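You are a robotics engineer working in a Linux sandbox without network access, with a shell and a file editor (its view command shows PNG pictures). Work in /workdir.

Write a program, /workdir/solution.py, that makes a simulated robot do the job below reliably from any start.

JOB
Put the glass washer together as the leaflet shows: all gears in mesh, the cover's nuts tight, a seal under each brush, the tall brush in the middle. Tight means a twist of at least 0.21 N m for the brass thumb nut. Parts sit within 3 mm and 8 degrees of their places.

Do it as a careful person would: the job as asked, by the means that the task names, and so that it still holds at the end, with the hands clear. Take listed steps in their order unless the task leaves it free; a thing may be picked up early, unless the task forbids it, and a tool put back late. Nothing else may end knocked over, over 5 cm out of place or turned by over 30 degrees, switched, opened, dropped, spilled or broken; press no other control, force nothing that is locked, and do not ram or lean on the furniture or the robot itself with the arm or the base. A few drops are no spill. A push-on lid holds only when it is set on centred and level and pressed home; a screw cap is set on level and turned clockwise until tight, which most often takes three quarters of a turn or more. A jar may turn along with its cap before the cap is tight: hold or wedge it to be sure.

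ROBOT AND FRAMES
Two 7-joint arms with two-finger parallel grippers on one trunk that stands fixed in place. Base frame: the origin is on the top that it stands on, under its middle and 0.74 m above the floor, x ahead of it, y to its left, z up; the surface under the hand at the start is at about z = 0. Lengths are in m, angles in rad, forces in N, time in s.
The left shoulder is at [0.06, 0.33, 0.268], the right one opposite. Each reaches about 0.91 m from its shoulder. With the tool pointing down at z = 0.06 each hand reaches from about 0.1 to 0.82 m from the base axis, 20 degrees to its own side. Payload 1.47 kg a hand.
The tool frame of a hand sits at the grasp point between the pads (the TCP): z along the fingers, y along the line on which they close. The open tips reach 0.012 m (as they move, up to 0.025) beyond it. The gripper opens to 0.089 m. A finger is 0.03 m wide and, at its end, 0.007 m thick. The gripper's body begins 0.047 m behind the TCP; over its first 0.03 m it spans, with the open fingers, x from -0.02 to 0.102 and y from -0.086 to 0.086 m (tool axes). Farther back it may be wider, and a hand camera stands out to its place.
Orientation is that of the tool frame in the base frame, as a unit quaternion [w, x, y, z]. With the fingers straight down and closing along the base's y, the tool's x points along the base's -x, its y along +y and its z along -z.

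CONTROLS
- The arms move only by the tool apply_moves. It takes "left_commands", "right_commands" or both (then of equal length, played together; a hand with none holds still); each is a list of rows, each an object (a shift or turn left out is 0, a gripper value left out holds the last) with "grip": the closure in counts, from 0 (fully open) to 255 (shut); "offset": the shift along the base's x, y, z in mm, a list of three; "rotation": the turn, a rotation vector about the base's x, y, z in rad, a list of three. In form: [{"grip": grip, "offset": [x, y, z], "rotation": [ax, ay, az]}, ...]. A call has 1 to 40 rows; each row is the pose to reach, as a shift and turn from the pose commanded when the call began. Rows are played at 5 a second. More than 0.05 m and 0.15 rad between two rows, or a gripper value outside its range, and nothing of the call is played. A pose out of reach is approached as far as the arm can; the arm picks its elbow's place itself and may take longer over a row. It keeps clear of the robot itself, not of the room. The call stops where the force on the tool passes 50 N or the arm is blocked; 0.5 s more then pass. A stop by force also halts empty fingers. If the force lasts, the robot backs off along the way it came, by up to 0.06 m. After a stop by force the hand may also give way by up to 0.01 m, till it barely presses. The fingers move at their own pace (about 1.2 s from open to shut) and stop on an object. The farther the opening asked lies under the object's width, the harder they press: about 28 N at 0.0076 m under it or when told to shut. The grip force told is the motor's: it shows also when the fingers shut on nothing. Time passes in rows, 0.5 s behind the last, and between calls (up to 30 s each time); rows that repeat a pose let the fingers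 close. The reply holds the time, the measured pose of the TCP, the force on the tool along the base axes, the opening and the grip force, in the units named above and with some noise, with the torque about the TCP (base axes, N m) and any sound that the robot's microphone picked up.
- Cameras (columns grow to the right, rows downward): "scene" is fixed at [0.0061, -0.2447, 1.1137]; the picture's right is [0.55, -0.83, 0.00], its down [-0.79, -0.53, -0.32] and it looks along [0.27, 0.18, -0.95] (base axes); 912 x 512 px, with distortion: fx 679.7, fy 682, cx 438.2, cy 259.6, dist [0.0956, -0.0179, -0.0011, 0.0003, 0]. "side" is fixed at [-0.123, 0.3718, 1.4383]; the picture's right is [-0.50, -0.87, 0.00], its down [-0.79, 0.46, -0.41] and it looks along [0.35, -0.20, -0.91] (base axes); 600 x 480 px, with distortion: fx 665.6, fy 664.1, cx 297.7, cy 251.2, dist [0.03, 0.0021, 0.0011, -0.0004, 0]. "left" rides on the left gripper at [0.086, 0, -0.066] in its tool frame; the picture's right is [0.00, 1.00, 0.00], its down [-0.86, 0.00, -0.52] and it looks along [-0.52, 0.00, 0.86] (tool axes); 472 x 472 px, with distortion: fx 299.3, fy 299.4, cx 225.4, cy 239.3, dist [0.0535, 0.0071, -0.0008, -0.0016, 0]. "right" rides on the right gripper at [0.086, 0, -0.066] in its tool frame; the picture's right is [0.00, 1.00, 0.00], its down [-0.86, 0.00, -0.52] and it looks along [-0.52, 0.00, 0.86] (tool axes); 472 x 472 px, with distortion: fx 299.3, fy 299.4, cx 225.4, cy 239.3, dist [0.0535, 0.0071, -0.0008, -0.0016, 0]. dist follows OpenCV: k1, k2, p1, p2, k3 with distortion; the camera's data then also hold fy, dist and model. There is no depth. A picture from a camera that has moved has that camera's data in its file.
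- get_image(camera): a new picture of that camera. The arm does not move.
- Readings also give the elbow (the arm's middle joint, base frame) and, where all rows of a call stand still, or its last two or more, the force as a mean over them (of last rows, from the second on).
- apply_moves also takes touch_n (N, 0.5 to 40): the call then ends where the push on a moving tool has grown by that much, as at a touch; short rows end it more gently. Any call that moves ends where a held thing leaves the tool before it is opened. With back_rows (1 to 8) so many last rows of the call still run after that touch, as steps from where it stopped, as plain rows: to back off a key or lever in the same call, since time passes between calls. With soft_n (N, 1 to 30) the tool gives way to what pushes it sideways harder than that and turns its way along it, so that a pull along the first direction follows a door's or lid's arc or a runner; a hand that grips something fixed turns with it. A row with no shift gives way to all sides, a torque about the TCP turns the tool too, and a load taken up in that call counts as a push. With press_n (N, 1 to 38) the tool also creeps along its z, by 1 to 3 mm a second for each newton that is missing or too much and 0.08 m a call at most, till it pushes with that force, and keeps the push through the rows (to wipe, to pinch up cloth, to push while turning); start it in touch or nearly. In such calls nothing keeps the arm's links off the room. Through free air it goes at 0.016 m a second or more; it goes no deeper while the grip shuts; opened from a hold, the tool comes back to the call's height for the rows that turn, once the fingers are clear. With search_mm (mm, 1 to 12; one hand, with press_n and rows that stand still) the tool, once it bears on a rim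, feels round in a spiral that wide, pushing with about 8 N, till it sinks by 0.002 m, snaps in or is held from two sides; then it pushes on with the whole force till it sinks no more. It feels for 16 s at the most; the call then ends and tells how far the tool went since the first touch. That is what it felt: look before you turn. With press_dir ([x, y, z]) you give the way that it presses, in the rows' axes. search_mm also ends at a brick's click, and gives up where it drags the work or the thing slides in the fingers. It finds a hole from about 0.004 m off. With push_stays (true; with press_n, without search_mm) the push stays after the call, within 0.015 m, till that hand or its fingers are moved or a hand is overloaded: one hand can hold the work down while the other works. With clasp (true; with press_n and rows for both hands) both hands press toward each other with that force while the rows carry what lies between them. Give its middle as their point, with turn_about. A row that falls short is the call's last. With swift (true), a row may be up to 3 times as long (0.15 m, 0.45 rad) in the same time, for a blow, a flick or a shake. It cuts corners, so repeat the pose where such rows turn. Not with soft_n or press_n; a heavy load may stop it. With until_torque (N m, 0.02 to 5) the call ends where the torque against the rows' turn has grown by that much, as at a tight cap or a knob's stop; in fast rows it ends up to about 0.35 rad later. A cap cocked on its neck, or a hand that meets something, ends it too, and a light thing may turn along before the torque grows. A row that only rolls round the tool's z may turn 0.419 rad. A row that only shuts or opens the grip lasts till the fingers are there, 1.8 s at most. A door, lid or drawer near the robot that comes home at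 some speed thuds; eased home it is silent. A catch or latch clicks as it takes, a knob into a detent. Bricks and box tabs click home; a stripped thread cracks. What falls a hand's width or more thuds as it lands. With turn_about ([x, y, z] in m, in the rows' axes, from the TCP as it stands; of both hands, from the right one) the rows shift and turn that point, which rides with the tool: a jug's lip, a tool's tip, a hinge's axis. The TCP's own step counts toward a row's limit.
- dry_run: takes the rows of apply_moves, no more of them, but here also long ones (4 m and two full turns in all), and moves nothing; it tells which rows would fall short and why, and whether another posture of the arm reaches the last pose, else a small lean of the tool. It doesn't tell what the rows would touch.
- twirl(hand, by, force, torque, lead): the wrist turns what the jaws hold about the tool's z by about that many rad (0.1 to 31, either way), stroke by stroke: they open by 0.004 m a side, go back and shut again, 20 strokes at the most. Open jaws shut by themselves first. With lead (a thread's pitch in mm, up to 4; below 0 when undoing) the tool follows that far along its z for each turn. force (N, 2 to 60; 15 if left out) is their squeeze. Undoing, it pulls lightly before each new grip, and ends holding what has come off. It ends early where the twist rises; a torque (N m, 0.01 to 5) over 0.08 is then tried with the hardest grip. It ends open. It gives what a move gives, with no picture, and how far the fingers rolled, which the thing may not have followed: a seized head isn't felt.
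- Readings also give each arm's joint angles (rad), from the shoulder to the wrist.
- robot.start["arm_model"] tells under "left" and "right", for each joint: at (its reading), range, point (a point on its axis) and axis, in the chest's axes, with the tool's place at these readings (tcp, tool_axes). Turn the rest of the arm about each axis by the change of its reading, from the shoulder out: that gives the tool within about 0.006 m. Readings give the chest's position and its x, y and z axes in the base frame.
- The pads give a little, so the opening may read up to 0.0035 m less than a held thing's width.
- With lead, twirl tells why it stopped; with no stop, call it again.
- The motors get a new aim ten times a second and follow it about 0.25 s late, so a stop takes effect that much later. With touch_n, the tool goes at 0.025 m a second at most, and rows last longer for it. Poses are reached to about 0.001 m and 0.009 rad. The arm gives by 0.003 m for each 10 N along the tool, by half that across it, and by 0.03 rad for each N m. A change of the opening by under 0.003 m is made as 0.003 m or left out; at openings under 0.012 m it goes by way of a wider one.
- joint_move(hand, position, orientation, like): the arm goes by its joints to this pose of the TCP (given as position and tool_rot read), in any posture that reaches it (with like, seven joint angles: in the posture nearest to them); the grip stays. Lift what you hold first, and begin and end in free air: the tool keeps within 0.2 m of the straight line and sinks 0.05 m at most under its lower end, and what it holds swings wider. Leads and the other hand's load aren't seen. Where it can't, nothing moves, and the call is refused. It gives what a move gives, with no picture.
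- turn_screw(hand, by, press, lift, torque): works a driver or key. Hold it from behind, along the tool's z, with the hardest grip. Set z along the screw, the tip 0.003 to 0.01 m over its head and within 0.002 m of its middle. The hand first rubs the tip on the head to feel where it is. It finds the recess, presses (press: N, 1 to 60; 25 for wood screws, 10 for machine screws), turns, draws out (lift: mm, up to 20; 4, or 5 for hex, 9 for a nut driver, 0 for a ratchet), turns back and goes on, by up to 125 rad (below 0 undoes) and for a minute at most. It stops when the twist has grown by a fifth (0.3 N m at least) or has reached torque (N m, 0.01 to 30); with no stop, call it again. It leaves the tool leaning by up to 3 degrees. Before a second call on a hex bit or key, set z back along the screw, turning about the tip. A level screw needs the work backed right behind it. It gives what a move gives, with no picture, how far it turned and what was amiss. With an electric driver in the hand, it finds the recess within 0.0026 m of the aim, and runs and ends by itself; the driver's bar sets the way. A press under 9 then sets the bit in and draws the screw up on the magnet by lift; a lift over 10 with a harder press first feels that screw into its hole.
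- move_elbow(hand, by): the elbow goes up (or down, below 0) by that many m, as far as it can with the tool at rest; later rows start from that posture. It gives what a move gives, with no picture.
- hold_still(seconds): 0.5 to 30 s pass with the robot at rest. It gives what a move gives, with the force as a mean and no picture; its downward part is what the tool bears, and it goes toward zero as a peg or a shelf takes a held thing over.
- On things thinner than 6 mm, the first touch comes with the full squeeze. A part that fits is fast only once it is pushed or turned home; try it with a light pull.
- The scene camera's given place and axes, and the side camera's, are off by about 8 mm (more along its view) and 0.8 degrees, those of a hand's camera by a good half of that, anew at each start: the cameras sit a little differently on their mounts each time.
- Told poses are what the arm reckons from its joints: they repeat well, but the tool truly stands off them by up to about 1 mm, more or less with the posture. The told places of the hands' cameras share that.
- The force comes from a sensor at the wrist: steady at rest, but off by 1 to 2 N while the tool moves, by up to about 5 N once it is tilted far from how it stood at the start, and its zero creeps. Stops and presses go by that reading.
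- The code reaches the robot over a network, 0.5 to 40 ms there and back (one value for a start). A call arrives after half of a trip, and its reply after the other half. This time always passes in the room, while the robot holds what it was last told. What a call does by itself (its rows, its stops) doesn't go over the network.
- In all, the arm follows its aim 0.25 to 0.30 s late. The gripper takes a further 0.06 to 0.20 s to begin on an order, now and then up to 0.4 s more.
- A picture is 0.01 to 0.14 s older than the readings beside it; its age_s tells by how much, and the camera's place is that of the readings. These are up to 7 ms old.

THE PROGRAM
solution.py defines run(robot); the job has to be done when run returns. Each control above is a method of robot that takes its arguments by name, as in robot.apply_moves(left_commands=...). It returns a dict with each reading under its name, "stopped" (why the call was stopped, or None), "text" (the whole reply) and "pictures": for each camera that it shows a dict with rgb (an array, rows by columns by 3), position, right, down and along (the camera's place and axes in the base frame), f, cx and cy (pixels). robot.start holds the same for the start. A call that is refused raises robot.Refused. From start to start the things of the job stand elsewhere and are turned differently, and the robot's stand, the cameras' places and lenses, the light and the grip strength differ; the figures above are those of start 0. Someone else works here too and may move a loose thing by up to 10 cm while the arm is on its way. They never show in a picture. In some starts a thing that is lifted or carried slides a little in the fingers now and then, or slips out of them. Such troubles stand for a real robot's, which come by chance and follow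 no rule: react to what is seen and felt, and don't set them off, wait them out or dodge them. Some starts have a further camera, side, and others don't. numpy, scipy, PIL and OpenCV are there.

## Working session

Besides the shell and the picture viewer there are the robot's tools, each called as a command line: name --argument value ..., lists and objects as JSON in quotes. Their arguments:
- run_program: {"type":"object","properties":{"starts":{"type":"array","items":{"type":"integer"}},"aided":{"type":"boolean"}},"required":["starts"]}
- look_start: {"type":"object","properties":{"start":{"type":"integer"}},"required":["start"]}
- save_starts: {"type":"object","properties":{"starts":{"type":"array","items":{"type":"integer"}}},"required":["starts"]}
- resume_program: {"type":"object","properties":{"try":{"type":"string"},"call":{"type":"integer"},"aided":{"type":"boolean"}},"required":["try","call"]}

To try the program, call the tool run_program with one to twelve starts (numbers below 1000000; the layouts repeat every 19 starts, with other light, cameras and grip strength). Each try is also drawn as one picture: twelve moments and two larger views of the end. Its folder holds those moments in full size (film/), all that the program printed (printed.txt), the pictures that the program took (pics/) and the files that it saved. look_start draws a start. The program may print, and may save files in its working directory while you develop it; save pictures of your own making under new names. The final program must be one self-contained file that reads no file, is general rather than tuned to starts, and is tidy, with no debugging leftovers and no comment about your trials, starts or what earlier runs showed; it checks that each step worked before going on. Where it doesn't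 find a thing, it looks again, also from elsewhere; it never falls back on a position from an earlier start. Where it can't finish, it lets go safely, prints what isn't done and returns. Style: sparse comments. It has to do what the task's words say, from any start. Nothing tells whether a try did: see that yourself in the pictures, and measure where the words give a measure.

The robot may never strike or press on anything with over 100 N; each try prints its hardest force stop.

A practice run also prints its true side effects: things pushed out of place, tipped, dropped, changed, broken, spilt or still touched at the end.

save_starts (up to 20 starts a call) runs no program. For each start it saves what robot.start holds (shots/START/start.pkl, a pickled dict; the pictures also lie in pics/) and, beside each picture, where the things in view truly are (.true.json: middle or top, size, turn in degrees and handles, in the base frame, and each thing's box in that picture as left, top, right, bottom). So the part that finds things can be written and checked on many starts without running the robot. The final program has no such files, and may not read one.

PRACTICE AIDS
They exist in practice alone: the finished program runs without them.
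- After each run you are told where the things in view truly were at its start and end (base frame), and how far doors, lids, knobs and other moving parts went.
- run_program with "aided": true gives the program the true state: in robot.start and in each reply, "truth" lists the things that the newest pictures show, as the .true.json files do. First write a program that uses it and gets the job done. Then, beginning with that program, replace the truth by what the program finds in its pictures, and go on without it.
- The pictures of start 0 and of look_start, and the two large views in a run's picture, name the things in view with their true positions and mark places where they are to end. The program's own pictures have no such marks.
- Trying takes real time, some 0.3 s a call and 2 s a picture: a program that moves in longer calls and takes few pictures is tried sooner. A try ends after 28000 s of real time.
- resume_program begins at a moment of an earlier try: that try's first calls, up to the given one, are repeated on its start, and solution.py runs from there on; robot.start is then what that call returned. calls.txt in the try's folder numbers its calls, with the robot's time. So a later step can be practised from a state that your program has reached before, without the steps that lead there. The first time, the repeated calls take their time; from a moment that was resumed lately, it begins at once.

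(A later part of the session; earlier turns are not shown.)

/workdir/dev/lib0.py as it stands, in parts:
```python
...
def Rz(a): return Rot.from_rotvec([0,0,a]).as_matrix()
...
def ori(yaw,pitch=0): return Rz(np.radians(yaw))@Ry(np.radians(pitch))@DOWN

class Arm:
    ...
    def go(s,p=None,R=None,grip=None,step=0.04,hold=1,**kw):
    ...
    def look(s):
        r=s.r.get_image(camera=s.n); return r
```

View /tmp/a.png

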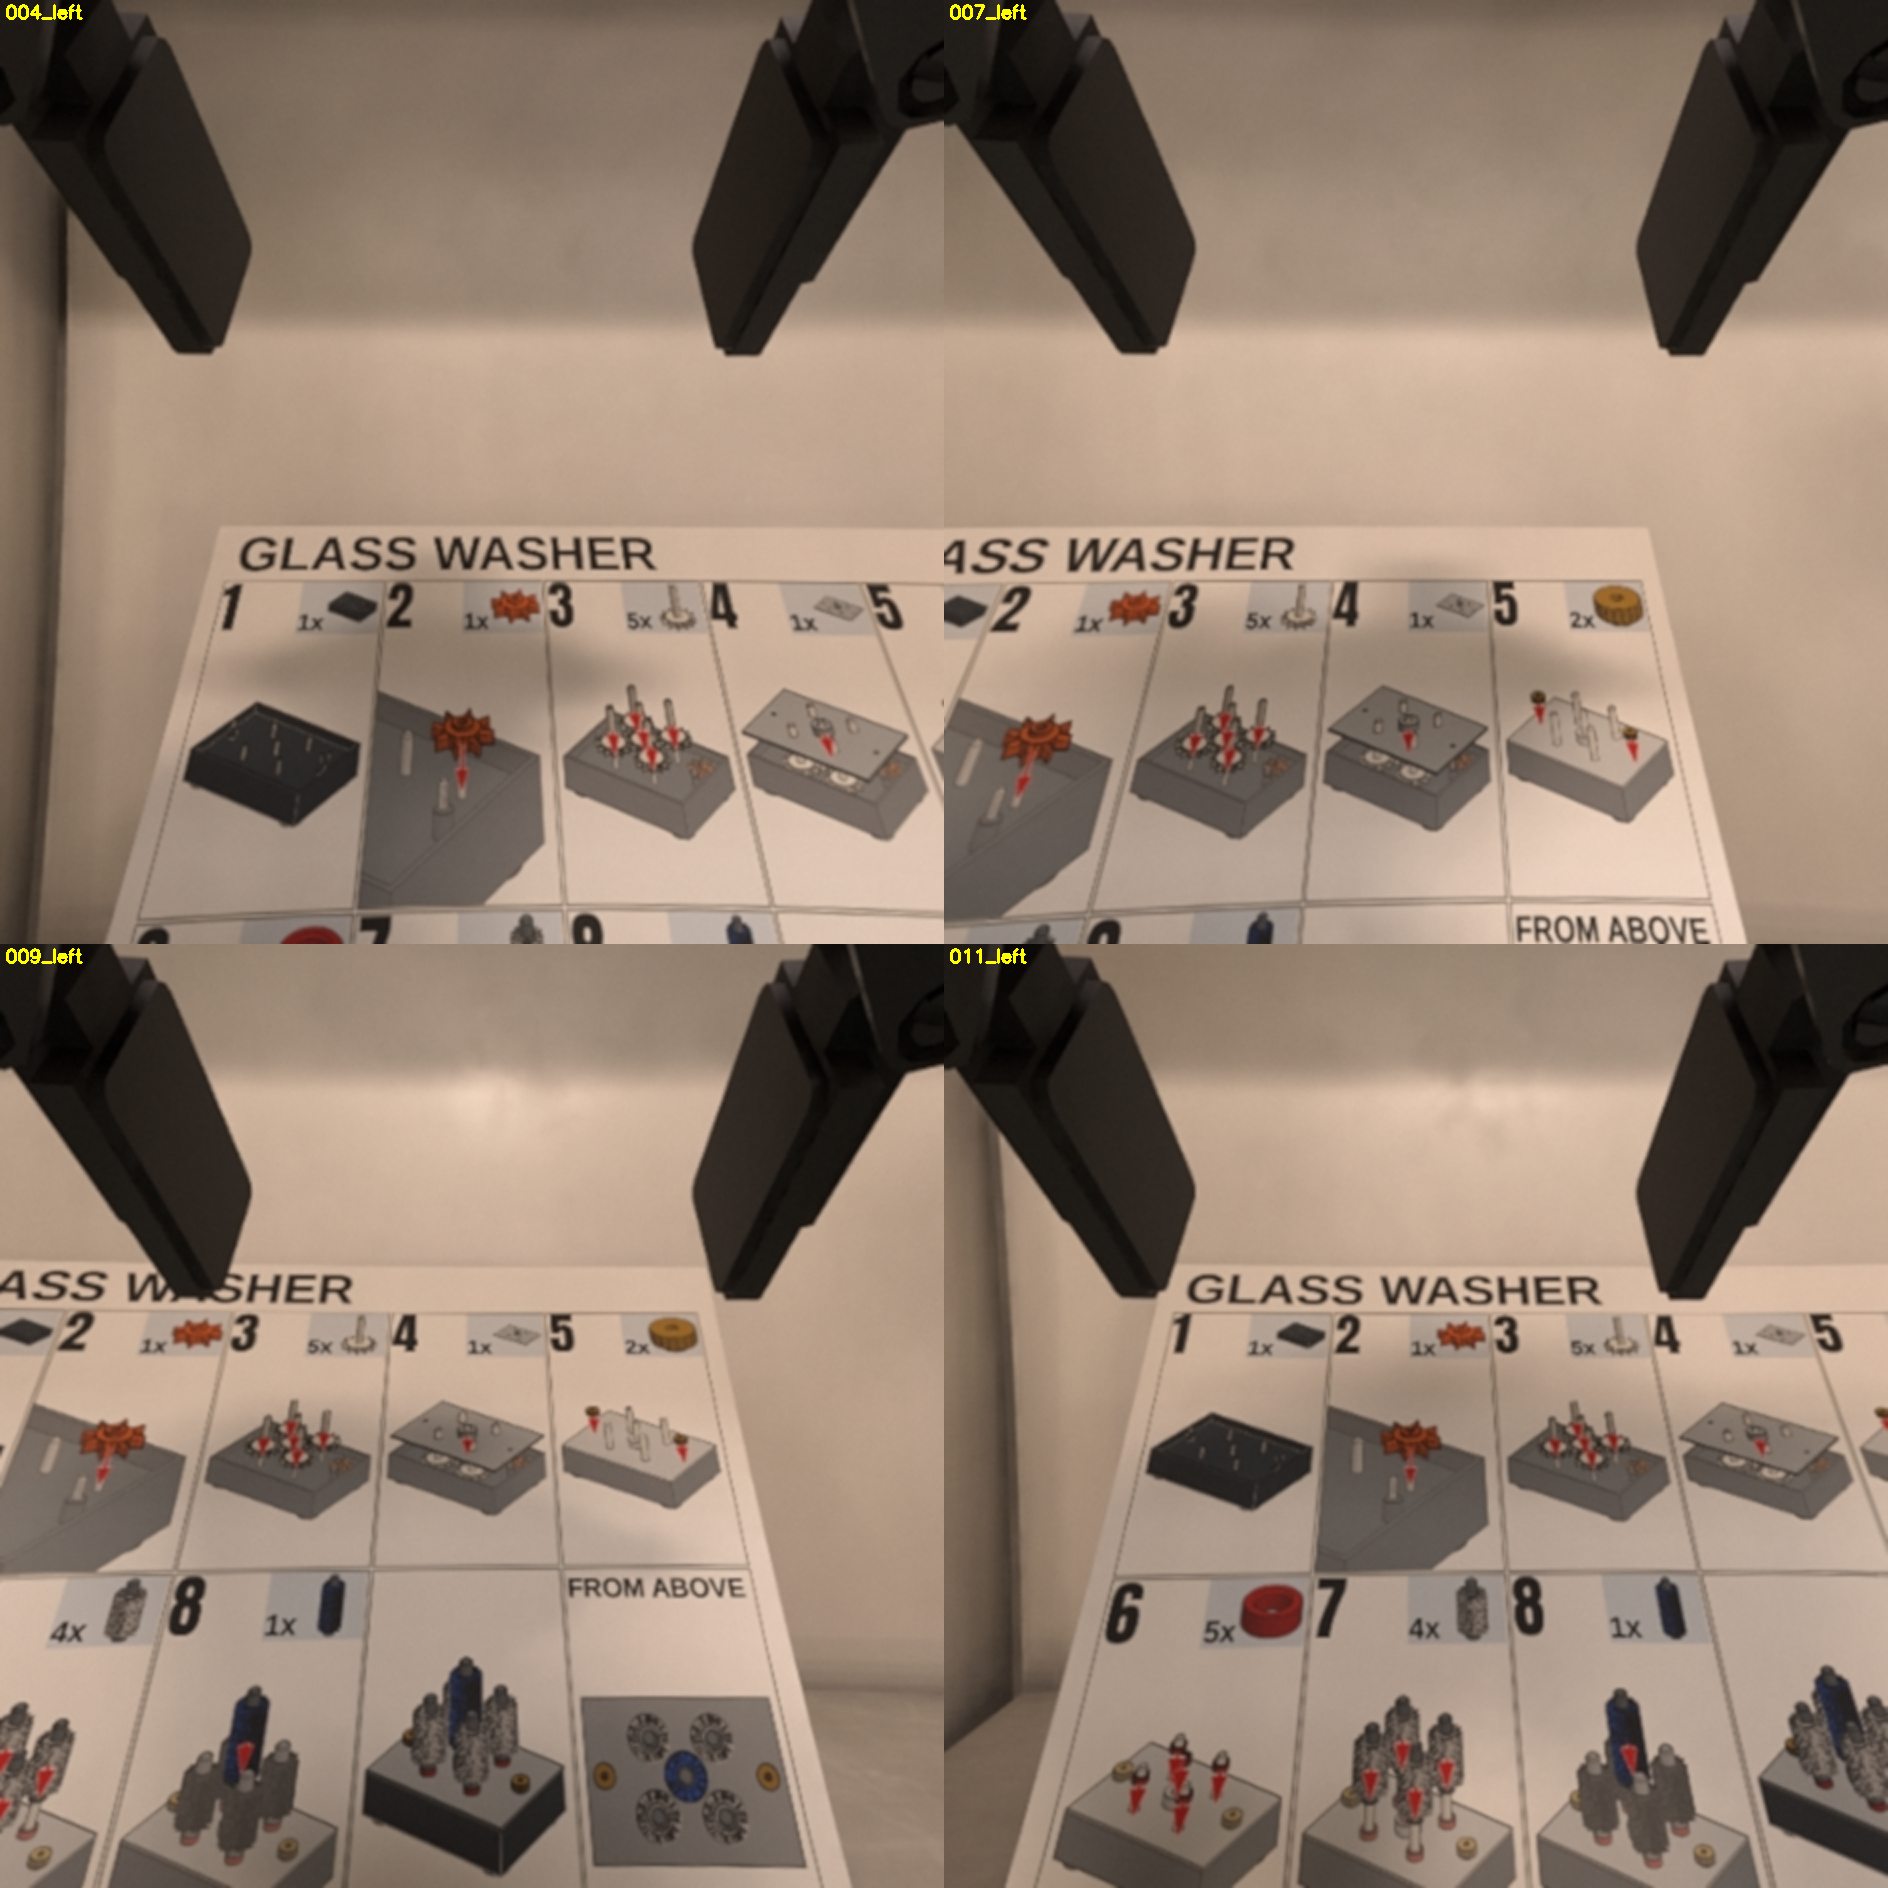

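View /tmp/b.png

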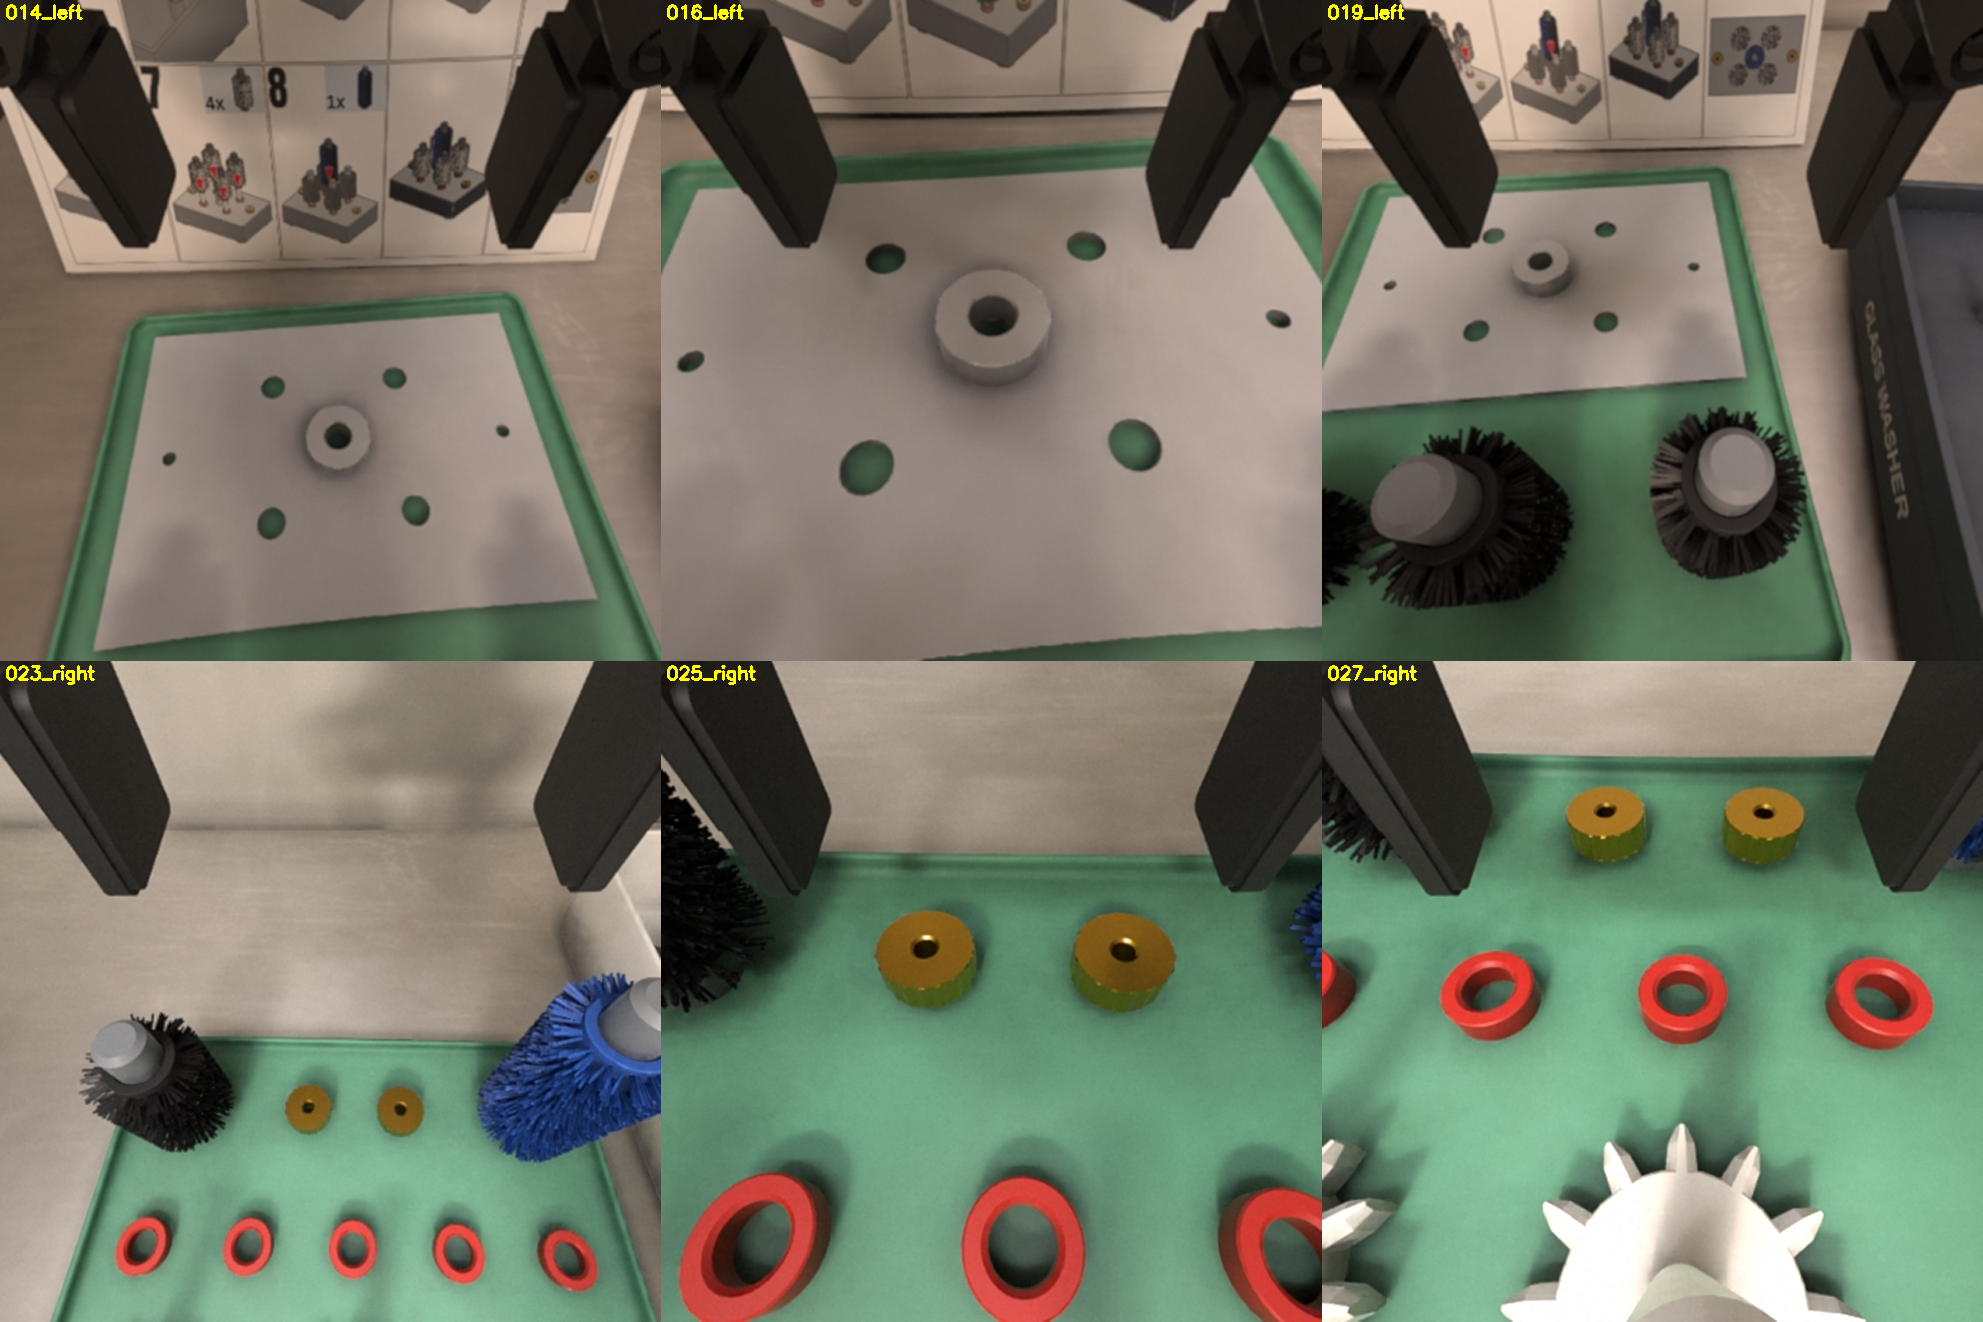

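View /tmp/c.png

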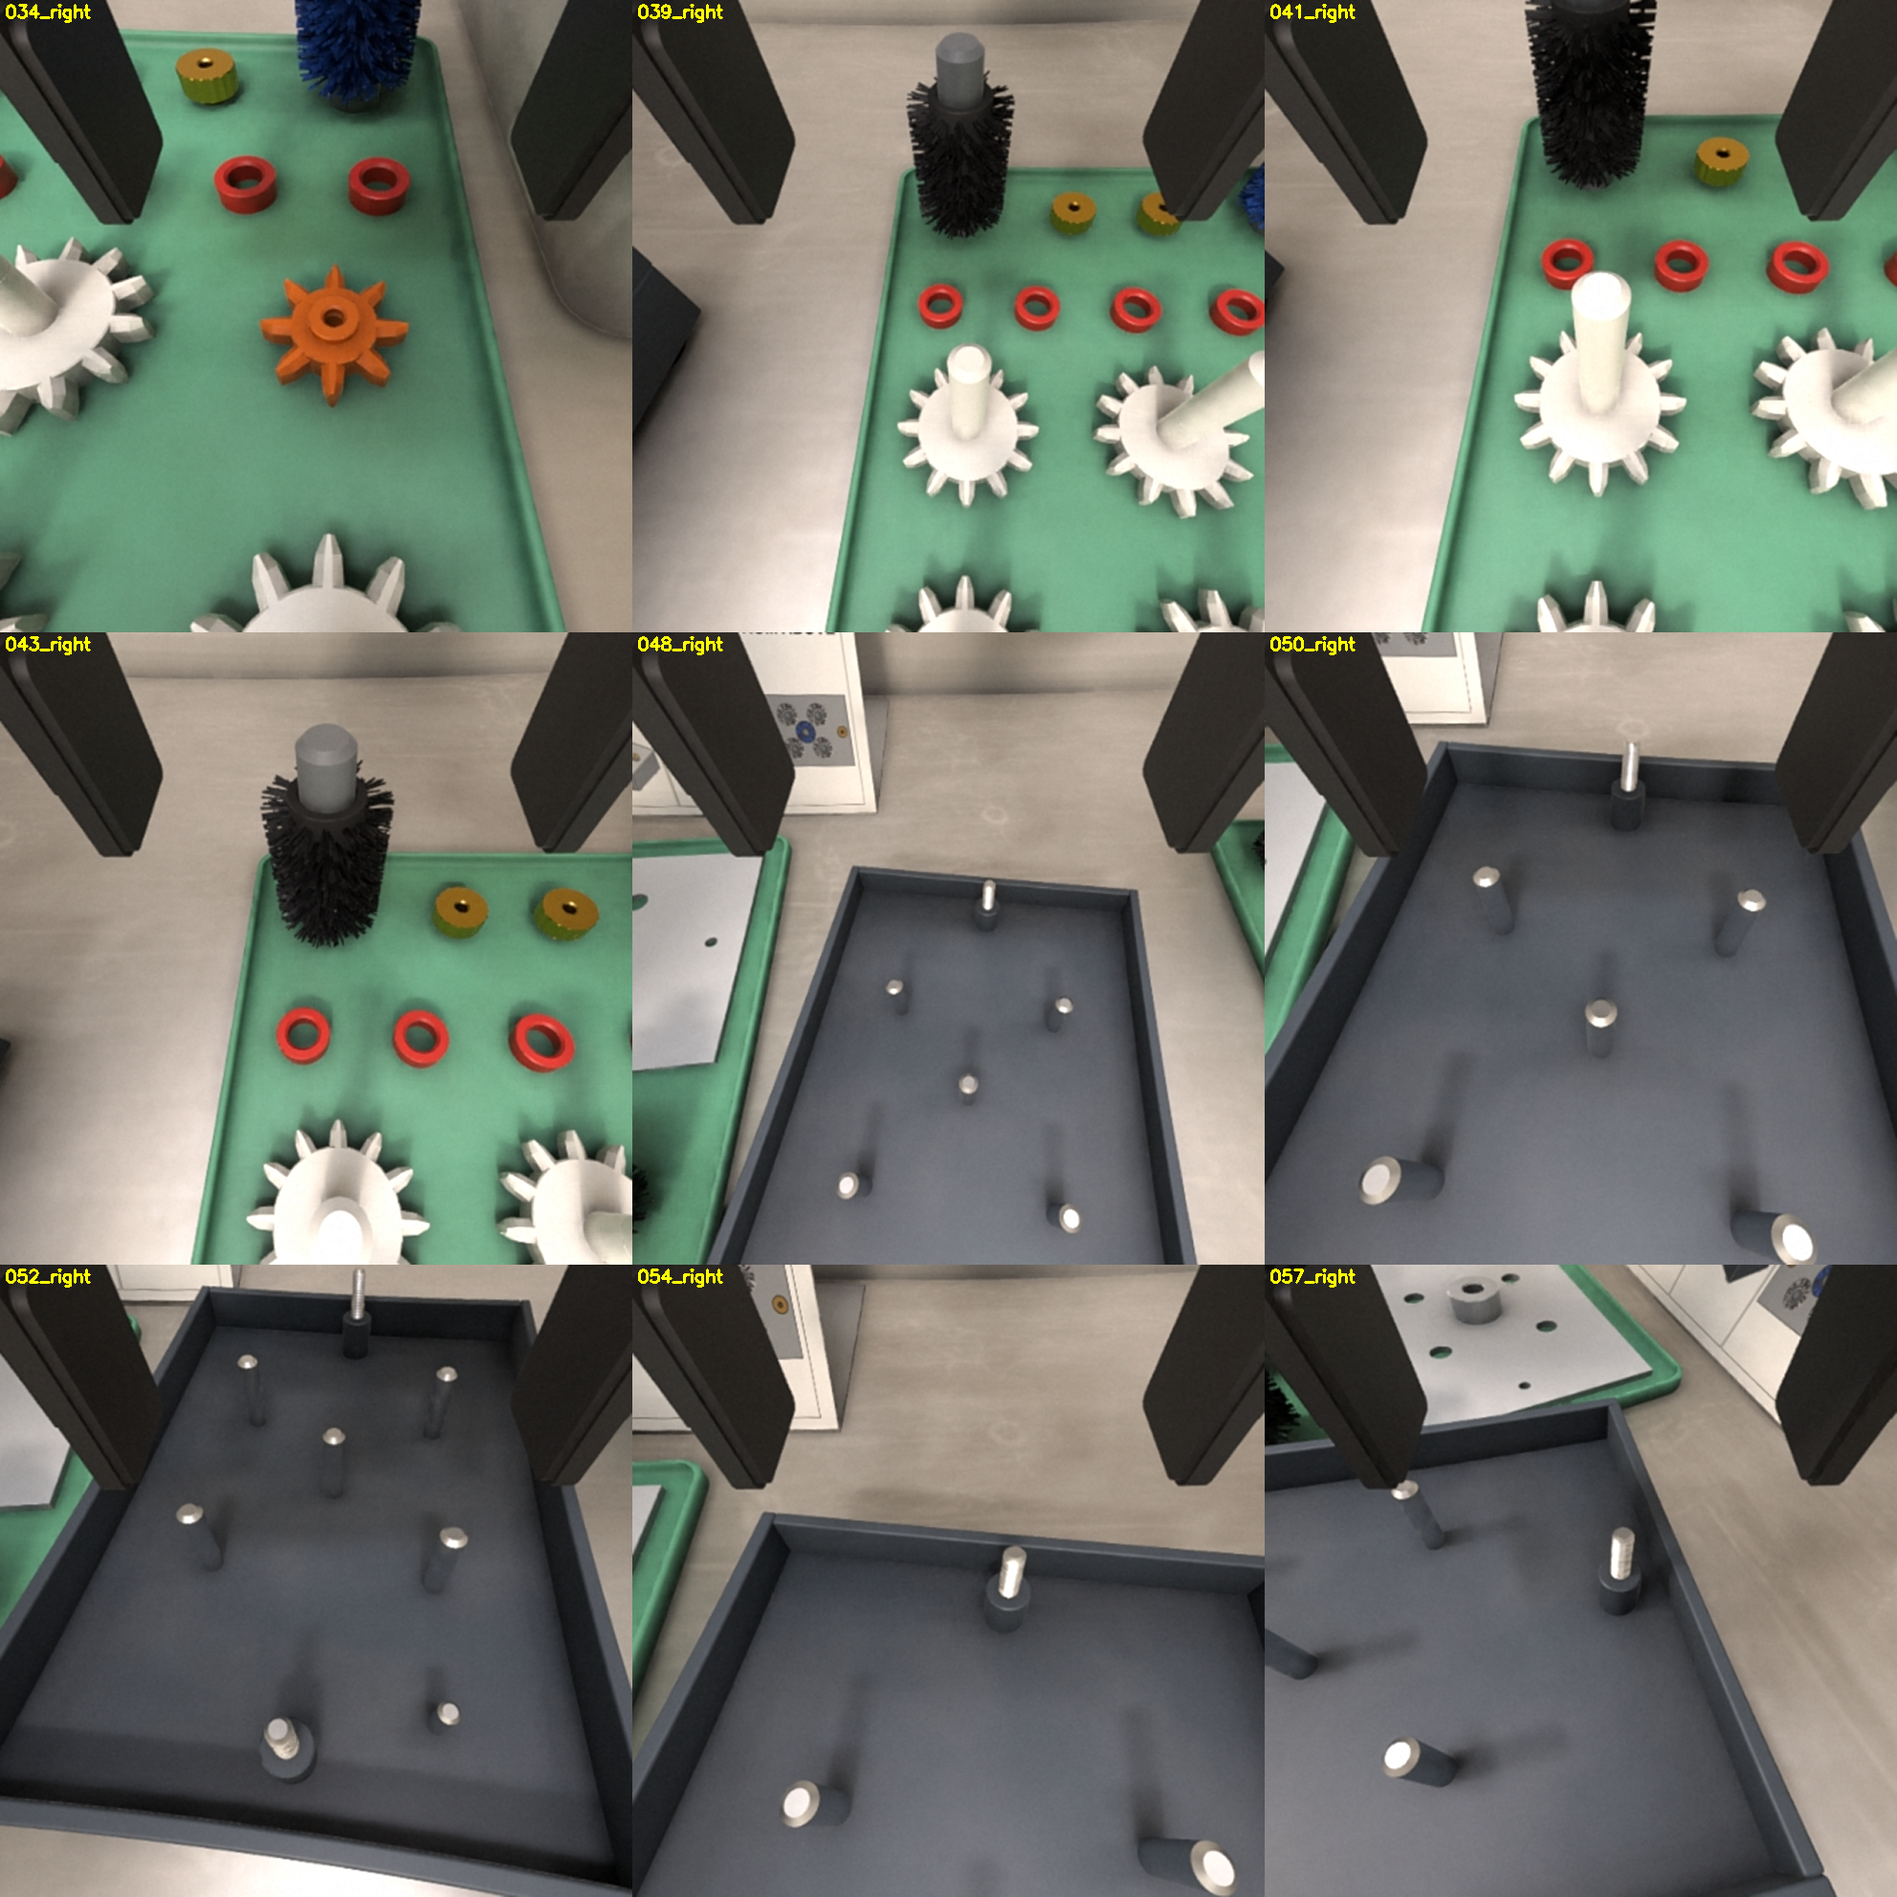

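```bash
cd /workdir
python3 -c "
import pickle,numpy as np,sys
sys.path.insert(0,'dev')
from lib0 import *
np.set_printoptions(precision=2,suppress=True,linewidth=150)
for i in range(8):
    d=pickle.load(open(f'shots/{i}/start.pkl','rb'))
    for h in ('left','right'):
        p=d['pictures'][h]; R=np.array(d['arm_model'][h]['tool_axes']).T
        C=np.stack([p['right'],p['down'],p['along']],1)
        print(i,h,1000*R.T@(p['position']-d[h+'_position']),1000*(R.T@C)[:,2], 1000*(np.array(d['arm_model'][h]['tcp'])+[0,0,.268]-d[h+'_position']))
"
cat dev/lib0.py > solution.py; cat >> solution.py <<'EOF'
def turn(A,p,y0,y1,pitch=0):
    n=int(abs(y1-y0)//100)+1
    for k in range(1,n+1): A.go(p,ori(y0+(y1-y0)*k/n,pitch))
def run(robot):
    L=Arm(robot,'left'); R=Arm(robot,'right'); log=[]
    def shot(A,tag):
        r=A.look(); log.append((tag,A.n,r['pictures'][A.n],{k:v for k,v in A.last.items() if k not in('pictures','text')}))
    L.go([0.38,0.33,0.3],ori(90))
    R.go([0.38,-0.29,0.28],ori(-90))
    # small-step tracking
    for d in [(0,0,0),(0,0,0),(.3,0,0),(.3,0,0),(.3,0,0),(-.3,0,0),(-.3,0,0),(-.3,0,0),(0,.5,0),(0,.5,0),(0,-.5,0),(0,-.5,0),(0,0,.5),(0,0,-.5),(0,0,-20),(0,0,20)]:
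        R.go(R.cp+np.array(d)/1000)
    R.go([0.5,-0.08,0.22],ori(-90))
    for g in (0,60,120,180,215,240,255,0):
        R.go(grip=g,hold=2); shot(R,'finger')
    y0=-90
    for y in (-10,-90,-170,-250):
        turn(R,[0.28,0.054,0.22],y0,y); y0=y
        shot(R,'base')
        R.go([0.28,0.054,0.125]); shot(R,'base')
        R.go(np.array([0.28,0.054,0.16])+Rz(np.radians(y))@[0.03,0,0],ori(y,25)); shot(R,'base')
    for y in (-300,-220,-140,-50):
        turn(R,[0.38,-0.29,0.28],y0,y); y0=y
        shot(R,'tray')
        R.go([0.38,-0.29,0.19]); shot(R,'tray')
    R.go([0.38,-0.29,0.28],ori(-50,25)); shot(R,'tray')
    y0=90
    for y in (60,150,240):
        turn(L,[0.386,0.338,0.2],y0,y); y0=y
        shot(L,'cover')
        L.go([0.386,0.338,0.12]); shot(L,'cover')
    L.go([0.386,0.338,0.2])
    L.go([0.38,0.3,0.2],ori(240,25)); shot(L,'cover')
    L.go([0.34,0.33,0.33],ori(180,0)); shot(L,'survey')
    R.go([0.34,-0.33,0.33],ori(-180,0)); shot(R,'survey')
    robot.get_image(camera='scene')
    pickle.dump(log,open('log.pkl','wb'))
    def dry(A,p,Rm):
        d=np.array(p)-A.cp; w=Rot.from_matrix(Rm@A.cR.T).as_rotvec()
        r=robot.dry_run(**{A.n+'_commands':[dict(offset=((d+[0,0,.1])*1000).tolist(),rotation=w.tolist()),dict(offset=(d*1000).tolist(),rotation=w.tolist())]})
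        return r
    for rad in (0.11,0.14,0.17,0.2,0.23):
        for t in (0,-15,-30,-45):
            r=dry(R,[0.06+rad,-0.33,0.075],ori(-180,t)); print('DRY',rad,t,{k:v for k,v in r.items() if k not in('text','pictures')})
EOF
```

```text
0 left [ 86.39   0.43 -65.72] [-516.53   -0.17  856.2 ] [0.1 0.  0.1]
0 right [ 86.89   0.45 -66.62] [-516.53   -0.09  856.3 ] [-0.2 -0.1  0.2]
1 left [ 87.04  -0.55 -65.38] [-517.13   -0.23  855.97] [ 0.  -0.3  0. ]
1 right [ 86.93  -0.6  -66.4 ] [-517.26   -0.01  855.87] [-0.1 -0.2  0.2]
2 left [ 86.9   -0.09 -65.9 ] [-516.1    -0.06  856.5 ] [-0.1 -0.1  0. ]
2 right [ 87.24  -0.03 -66.38] [-516.03   -0.    856.57] [-0.3  0.   0.1]
3 left [ 86.06   0.47 -65.72] [-517.35   -0.6   855.84] [ 0.2 -0.1  0. ]
3 right [ 86.45   0.63 -66.34] [-517.28   -0.81  855.84] [ 0.  -0.1  0.1]
4 left [ 86.1   -0.48 -65.6 ] [-517.2    -0.92  855.8 ] [ 0.1 -0.2  0. ]
4 right [ 85.97  -0.82 -66.33] [-517.26   -1.14  855.91] [ 0.1 -0.1  0. ]
5 left [ 86.13   0.05 -65.49] [-515.84    0.85  856.72] [-0.1 -0.1  0. ]
5 right [ 86.21   0.74 -66.28] [-516.07    0.81  856.6 ] [0.  0.  0.2]
6 left [ 86.54  -0.45 -65.78] [-518.33   -0.69  855.17] [0.1 0.  0.1]
6 right [ 86.39  -0.44 -66.21] [-518.11   -0.43  855.35] [0. 0. 0.]
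7 left [ 86.25  -0.2  -65.53] [-518.58    0.78  854.99] [0.  0.  0.1]
7 right [ 85.98  -0.19 -66.25] [-518.66    0.69  854.94] [-0.2  0.   0. ]
```

run_program --starts '[0]'

```text
start 0: the program ran to its end; ended at 103 s after 117 calls; force stops 0; side effects: none; picture: runs/004_start0/film.png
truly, at the start (base frame, m): glass washer base middle [0.28, 0.054, 0.044], turned 173.0 degrees; gear cover middle [0.386, 0.338, 0.016], turned -85.0 degrees; orange drive pinion middle [0.319, -0.383, 0.013], turned -92.0 degrees; white brush gear middle [0.234, -0.194, 0.048], turned -92.0 degrees; shaft seal middle [0.394, -0.182, 0.01], turned -92.0 degrees; short brush middle [0.219, 0.416, 0.06], turned -85.0 degrees; white brush gear middle [0.232, -0.287, 0.048], turned -92.0 degrees; shaft seal middle [0.393, -0.237, 0.01], turned -92.0 degrees; short brush middle [0.227, 0.324, 0.06], turned -85.0 degrees; white brush gear middle [0.229, -0.38, 0.048], turned -92.0 degrees; shaft seal middle [0.392, -0.292, 0.01], turned -92.0 degrees; short brush middle [0.235, 0.233, 0.06], turned -85.0 degrees; white brush gear middle [0.324, -0.197, 0.048], turned -92.0 degrees; shaft seal middle [0.39, -0.347, 0.01], turned -92.0 degrees; short brush middle [0.464, -0.194, 0.06], turned -92.0 degrees; white brush gear middle [0.322, -0.29, 0.048], turned -92.0 degrees
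truly, at the end (base frame, m): glass washer base middle [0.28, 0.054, 0.044], turned 173.0 degrees; gear cover middle [0.386, 0.338, 0.016], turned -85.0 degrees; orange drive pinion middle [0.319, -0.383, 0.013], turned -92.0 degrees; white brush gear middle [0.234, -0.194, 0.048], turned -92.0 degrees; shaft seal middle [0.394, -0.182, 0.01], turned -92.0 degrees; short brush middle [0.219, 0.416, 0.06], turned -85.0 degrees; white brush gear middle [0.232, -0.287, 0.048], turned -92.0 degrees; shaft seal middle [0.393, -0.237, 0.01], turned -92.0 degrees; short brush middle [0.227, 0.324, 0.06], turned -85.0 degrees; white brush gear middle [0.229, -0.38, 0.048], turned -92.0 degrees; shaft seal middle [0.392, -0.292, 0.01], turned -92.0 degrees; short brush middle [0.235, 0.233, 0.06], turned -85.0 degrees; white brush gear middle [0.324, -0.197, 0.048], turned -92.0 degrees; shaft seal middle [0.39, -0.347, 0.01], turned -92.0 degrees; short brush middle [0.464, -0.194, 0.06], turned -92.0 degrees; white brush gear middle [0.322, -0.29, 0.048], turned -92.0 degrees
.338  0.1999] rot err 0.0063 gap 0.0889 F [0.  0.1 0.3] q [-0.34, -0.489, 0.291, 2.567, 0.157, 1.047, 0.885] None []
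left t 92.3 go [0.386 0.338 0.12 ] at [0.3861 0.338  0.1204] rot err 0.0049 gap 0.0889 F [-0.2 -0.1  0.6] q [-0.342, -0.335, 0.328, 2.702, 0.155, 0.763, 0.899] None []
left t 93.7 go [0.386 0.338 0.2  ] at [0.3857 0.3379 0.2002] rot err 0.0063 gap 0.0889 F [0.1 0.1 0.3] q [-0.332, -0.489, 0.283, 2.567, 0.154, 1.047, 0.885] None []
left t 95.2 go [0.38 0.3  0.2 ] at [0.3803 0.3001 0.2004] rot err 0.0027 gap 0.0889 F [-0.1  0.2  0.3] q [-0.321, -0.703, 0.639, 2.717, -0.024, 0.885, 1.281] None []
left t 97.8 go [0.34 0.33 0.33] at [0.3398 0.3299 0.3302] rot err 0.0049 gap 0.0889 F [-0.1  0.1  0.2] q [0.023, -0.684, -0.017, 2.339, -0.009, 1.485, 0.007] None []
right t 102.0 go [ 0.34 -0.33  0.33] at [ 0.3396 -0.3304  0.3298] rot err 0.0066 gap 0.0889 F [-0.1 -0.2 -0.3] q [0.717, -0.798, -0.466, 2.321, -0.325, 1.564, 0.387] None []
DRY 0.11 0 {'stopped': None, 'right hand would fall short': "row 1, 2 (row 1: the arm would meet the robot's body; short by 0.03 m and 0.0 rad; no clear posture reaches the last pose from here; it does with the tool turned by [0.0, 0.262, 0.0] rad about the base axes)"}
DRY 0.11 -15 {'stopped': None, 'every row is in reach': ''}
DRY 0.11 -30 {'stopped': None, 'every row is in reach': ''}
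DRY 0.11 -45 {'stopped': None, 'every row is in reach': ''}
DRY 0.14 0 {'stopped': None, 'right hand would fall short': 'row 2 (row 2: joint 2, 4 at its end (1 is at the shoulder); short by 0.024 m and 0.0 rad; another posture of the arm reaches the last pose)'}
DRY 0.14 -15 {'stopped': None, 'every row is in reach': ''}
DRY 0.14 -30 {'stopped': None, 'every row is in reach': ''}
DRY 0.14 -45 {'stopped': None, 'every row is in reach': ''}
DRY 0.17 0 {'stopped': None, 'every row is in reach': ''}
DRY 0.17 -15 {'stopped': None, 'every row is in reach': ''}
DRY 0.17 -30 {'stopped': None, 'every row is in reach': ''}
DRY 0.17 -45 {'stopped': None, 'every row is in reach': ''}
DRY 0.2 0 {'stopped': None, 'every row is in reach': ''}
DRY 0.2 -15 {'stopped': None, 'every row is in reach': ''}
DRY 0.2 -30 {'stopped': None, 'every row is in reach': ''}
DRY 0.2 -45 {'stopped': None, 'every row is in reach': ''}
DRY 0.23 0 {'stopped': None, 'every row is in reach': ''}
DRY 0.23 -15 {'stopped': None, 'every row is in reach': ''}
DRY 0.23 -30 {'stopped': None, 'every row is in reach': ''}
DRY 0.23 -45 {'stopped': None, 'every row is in reach': ''}
```

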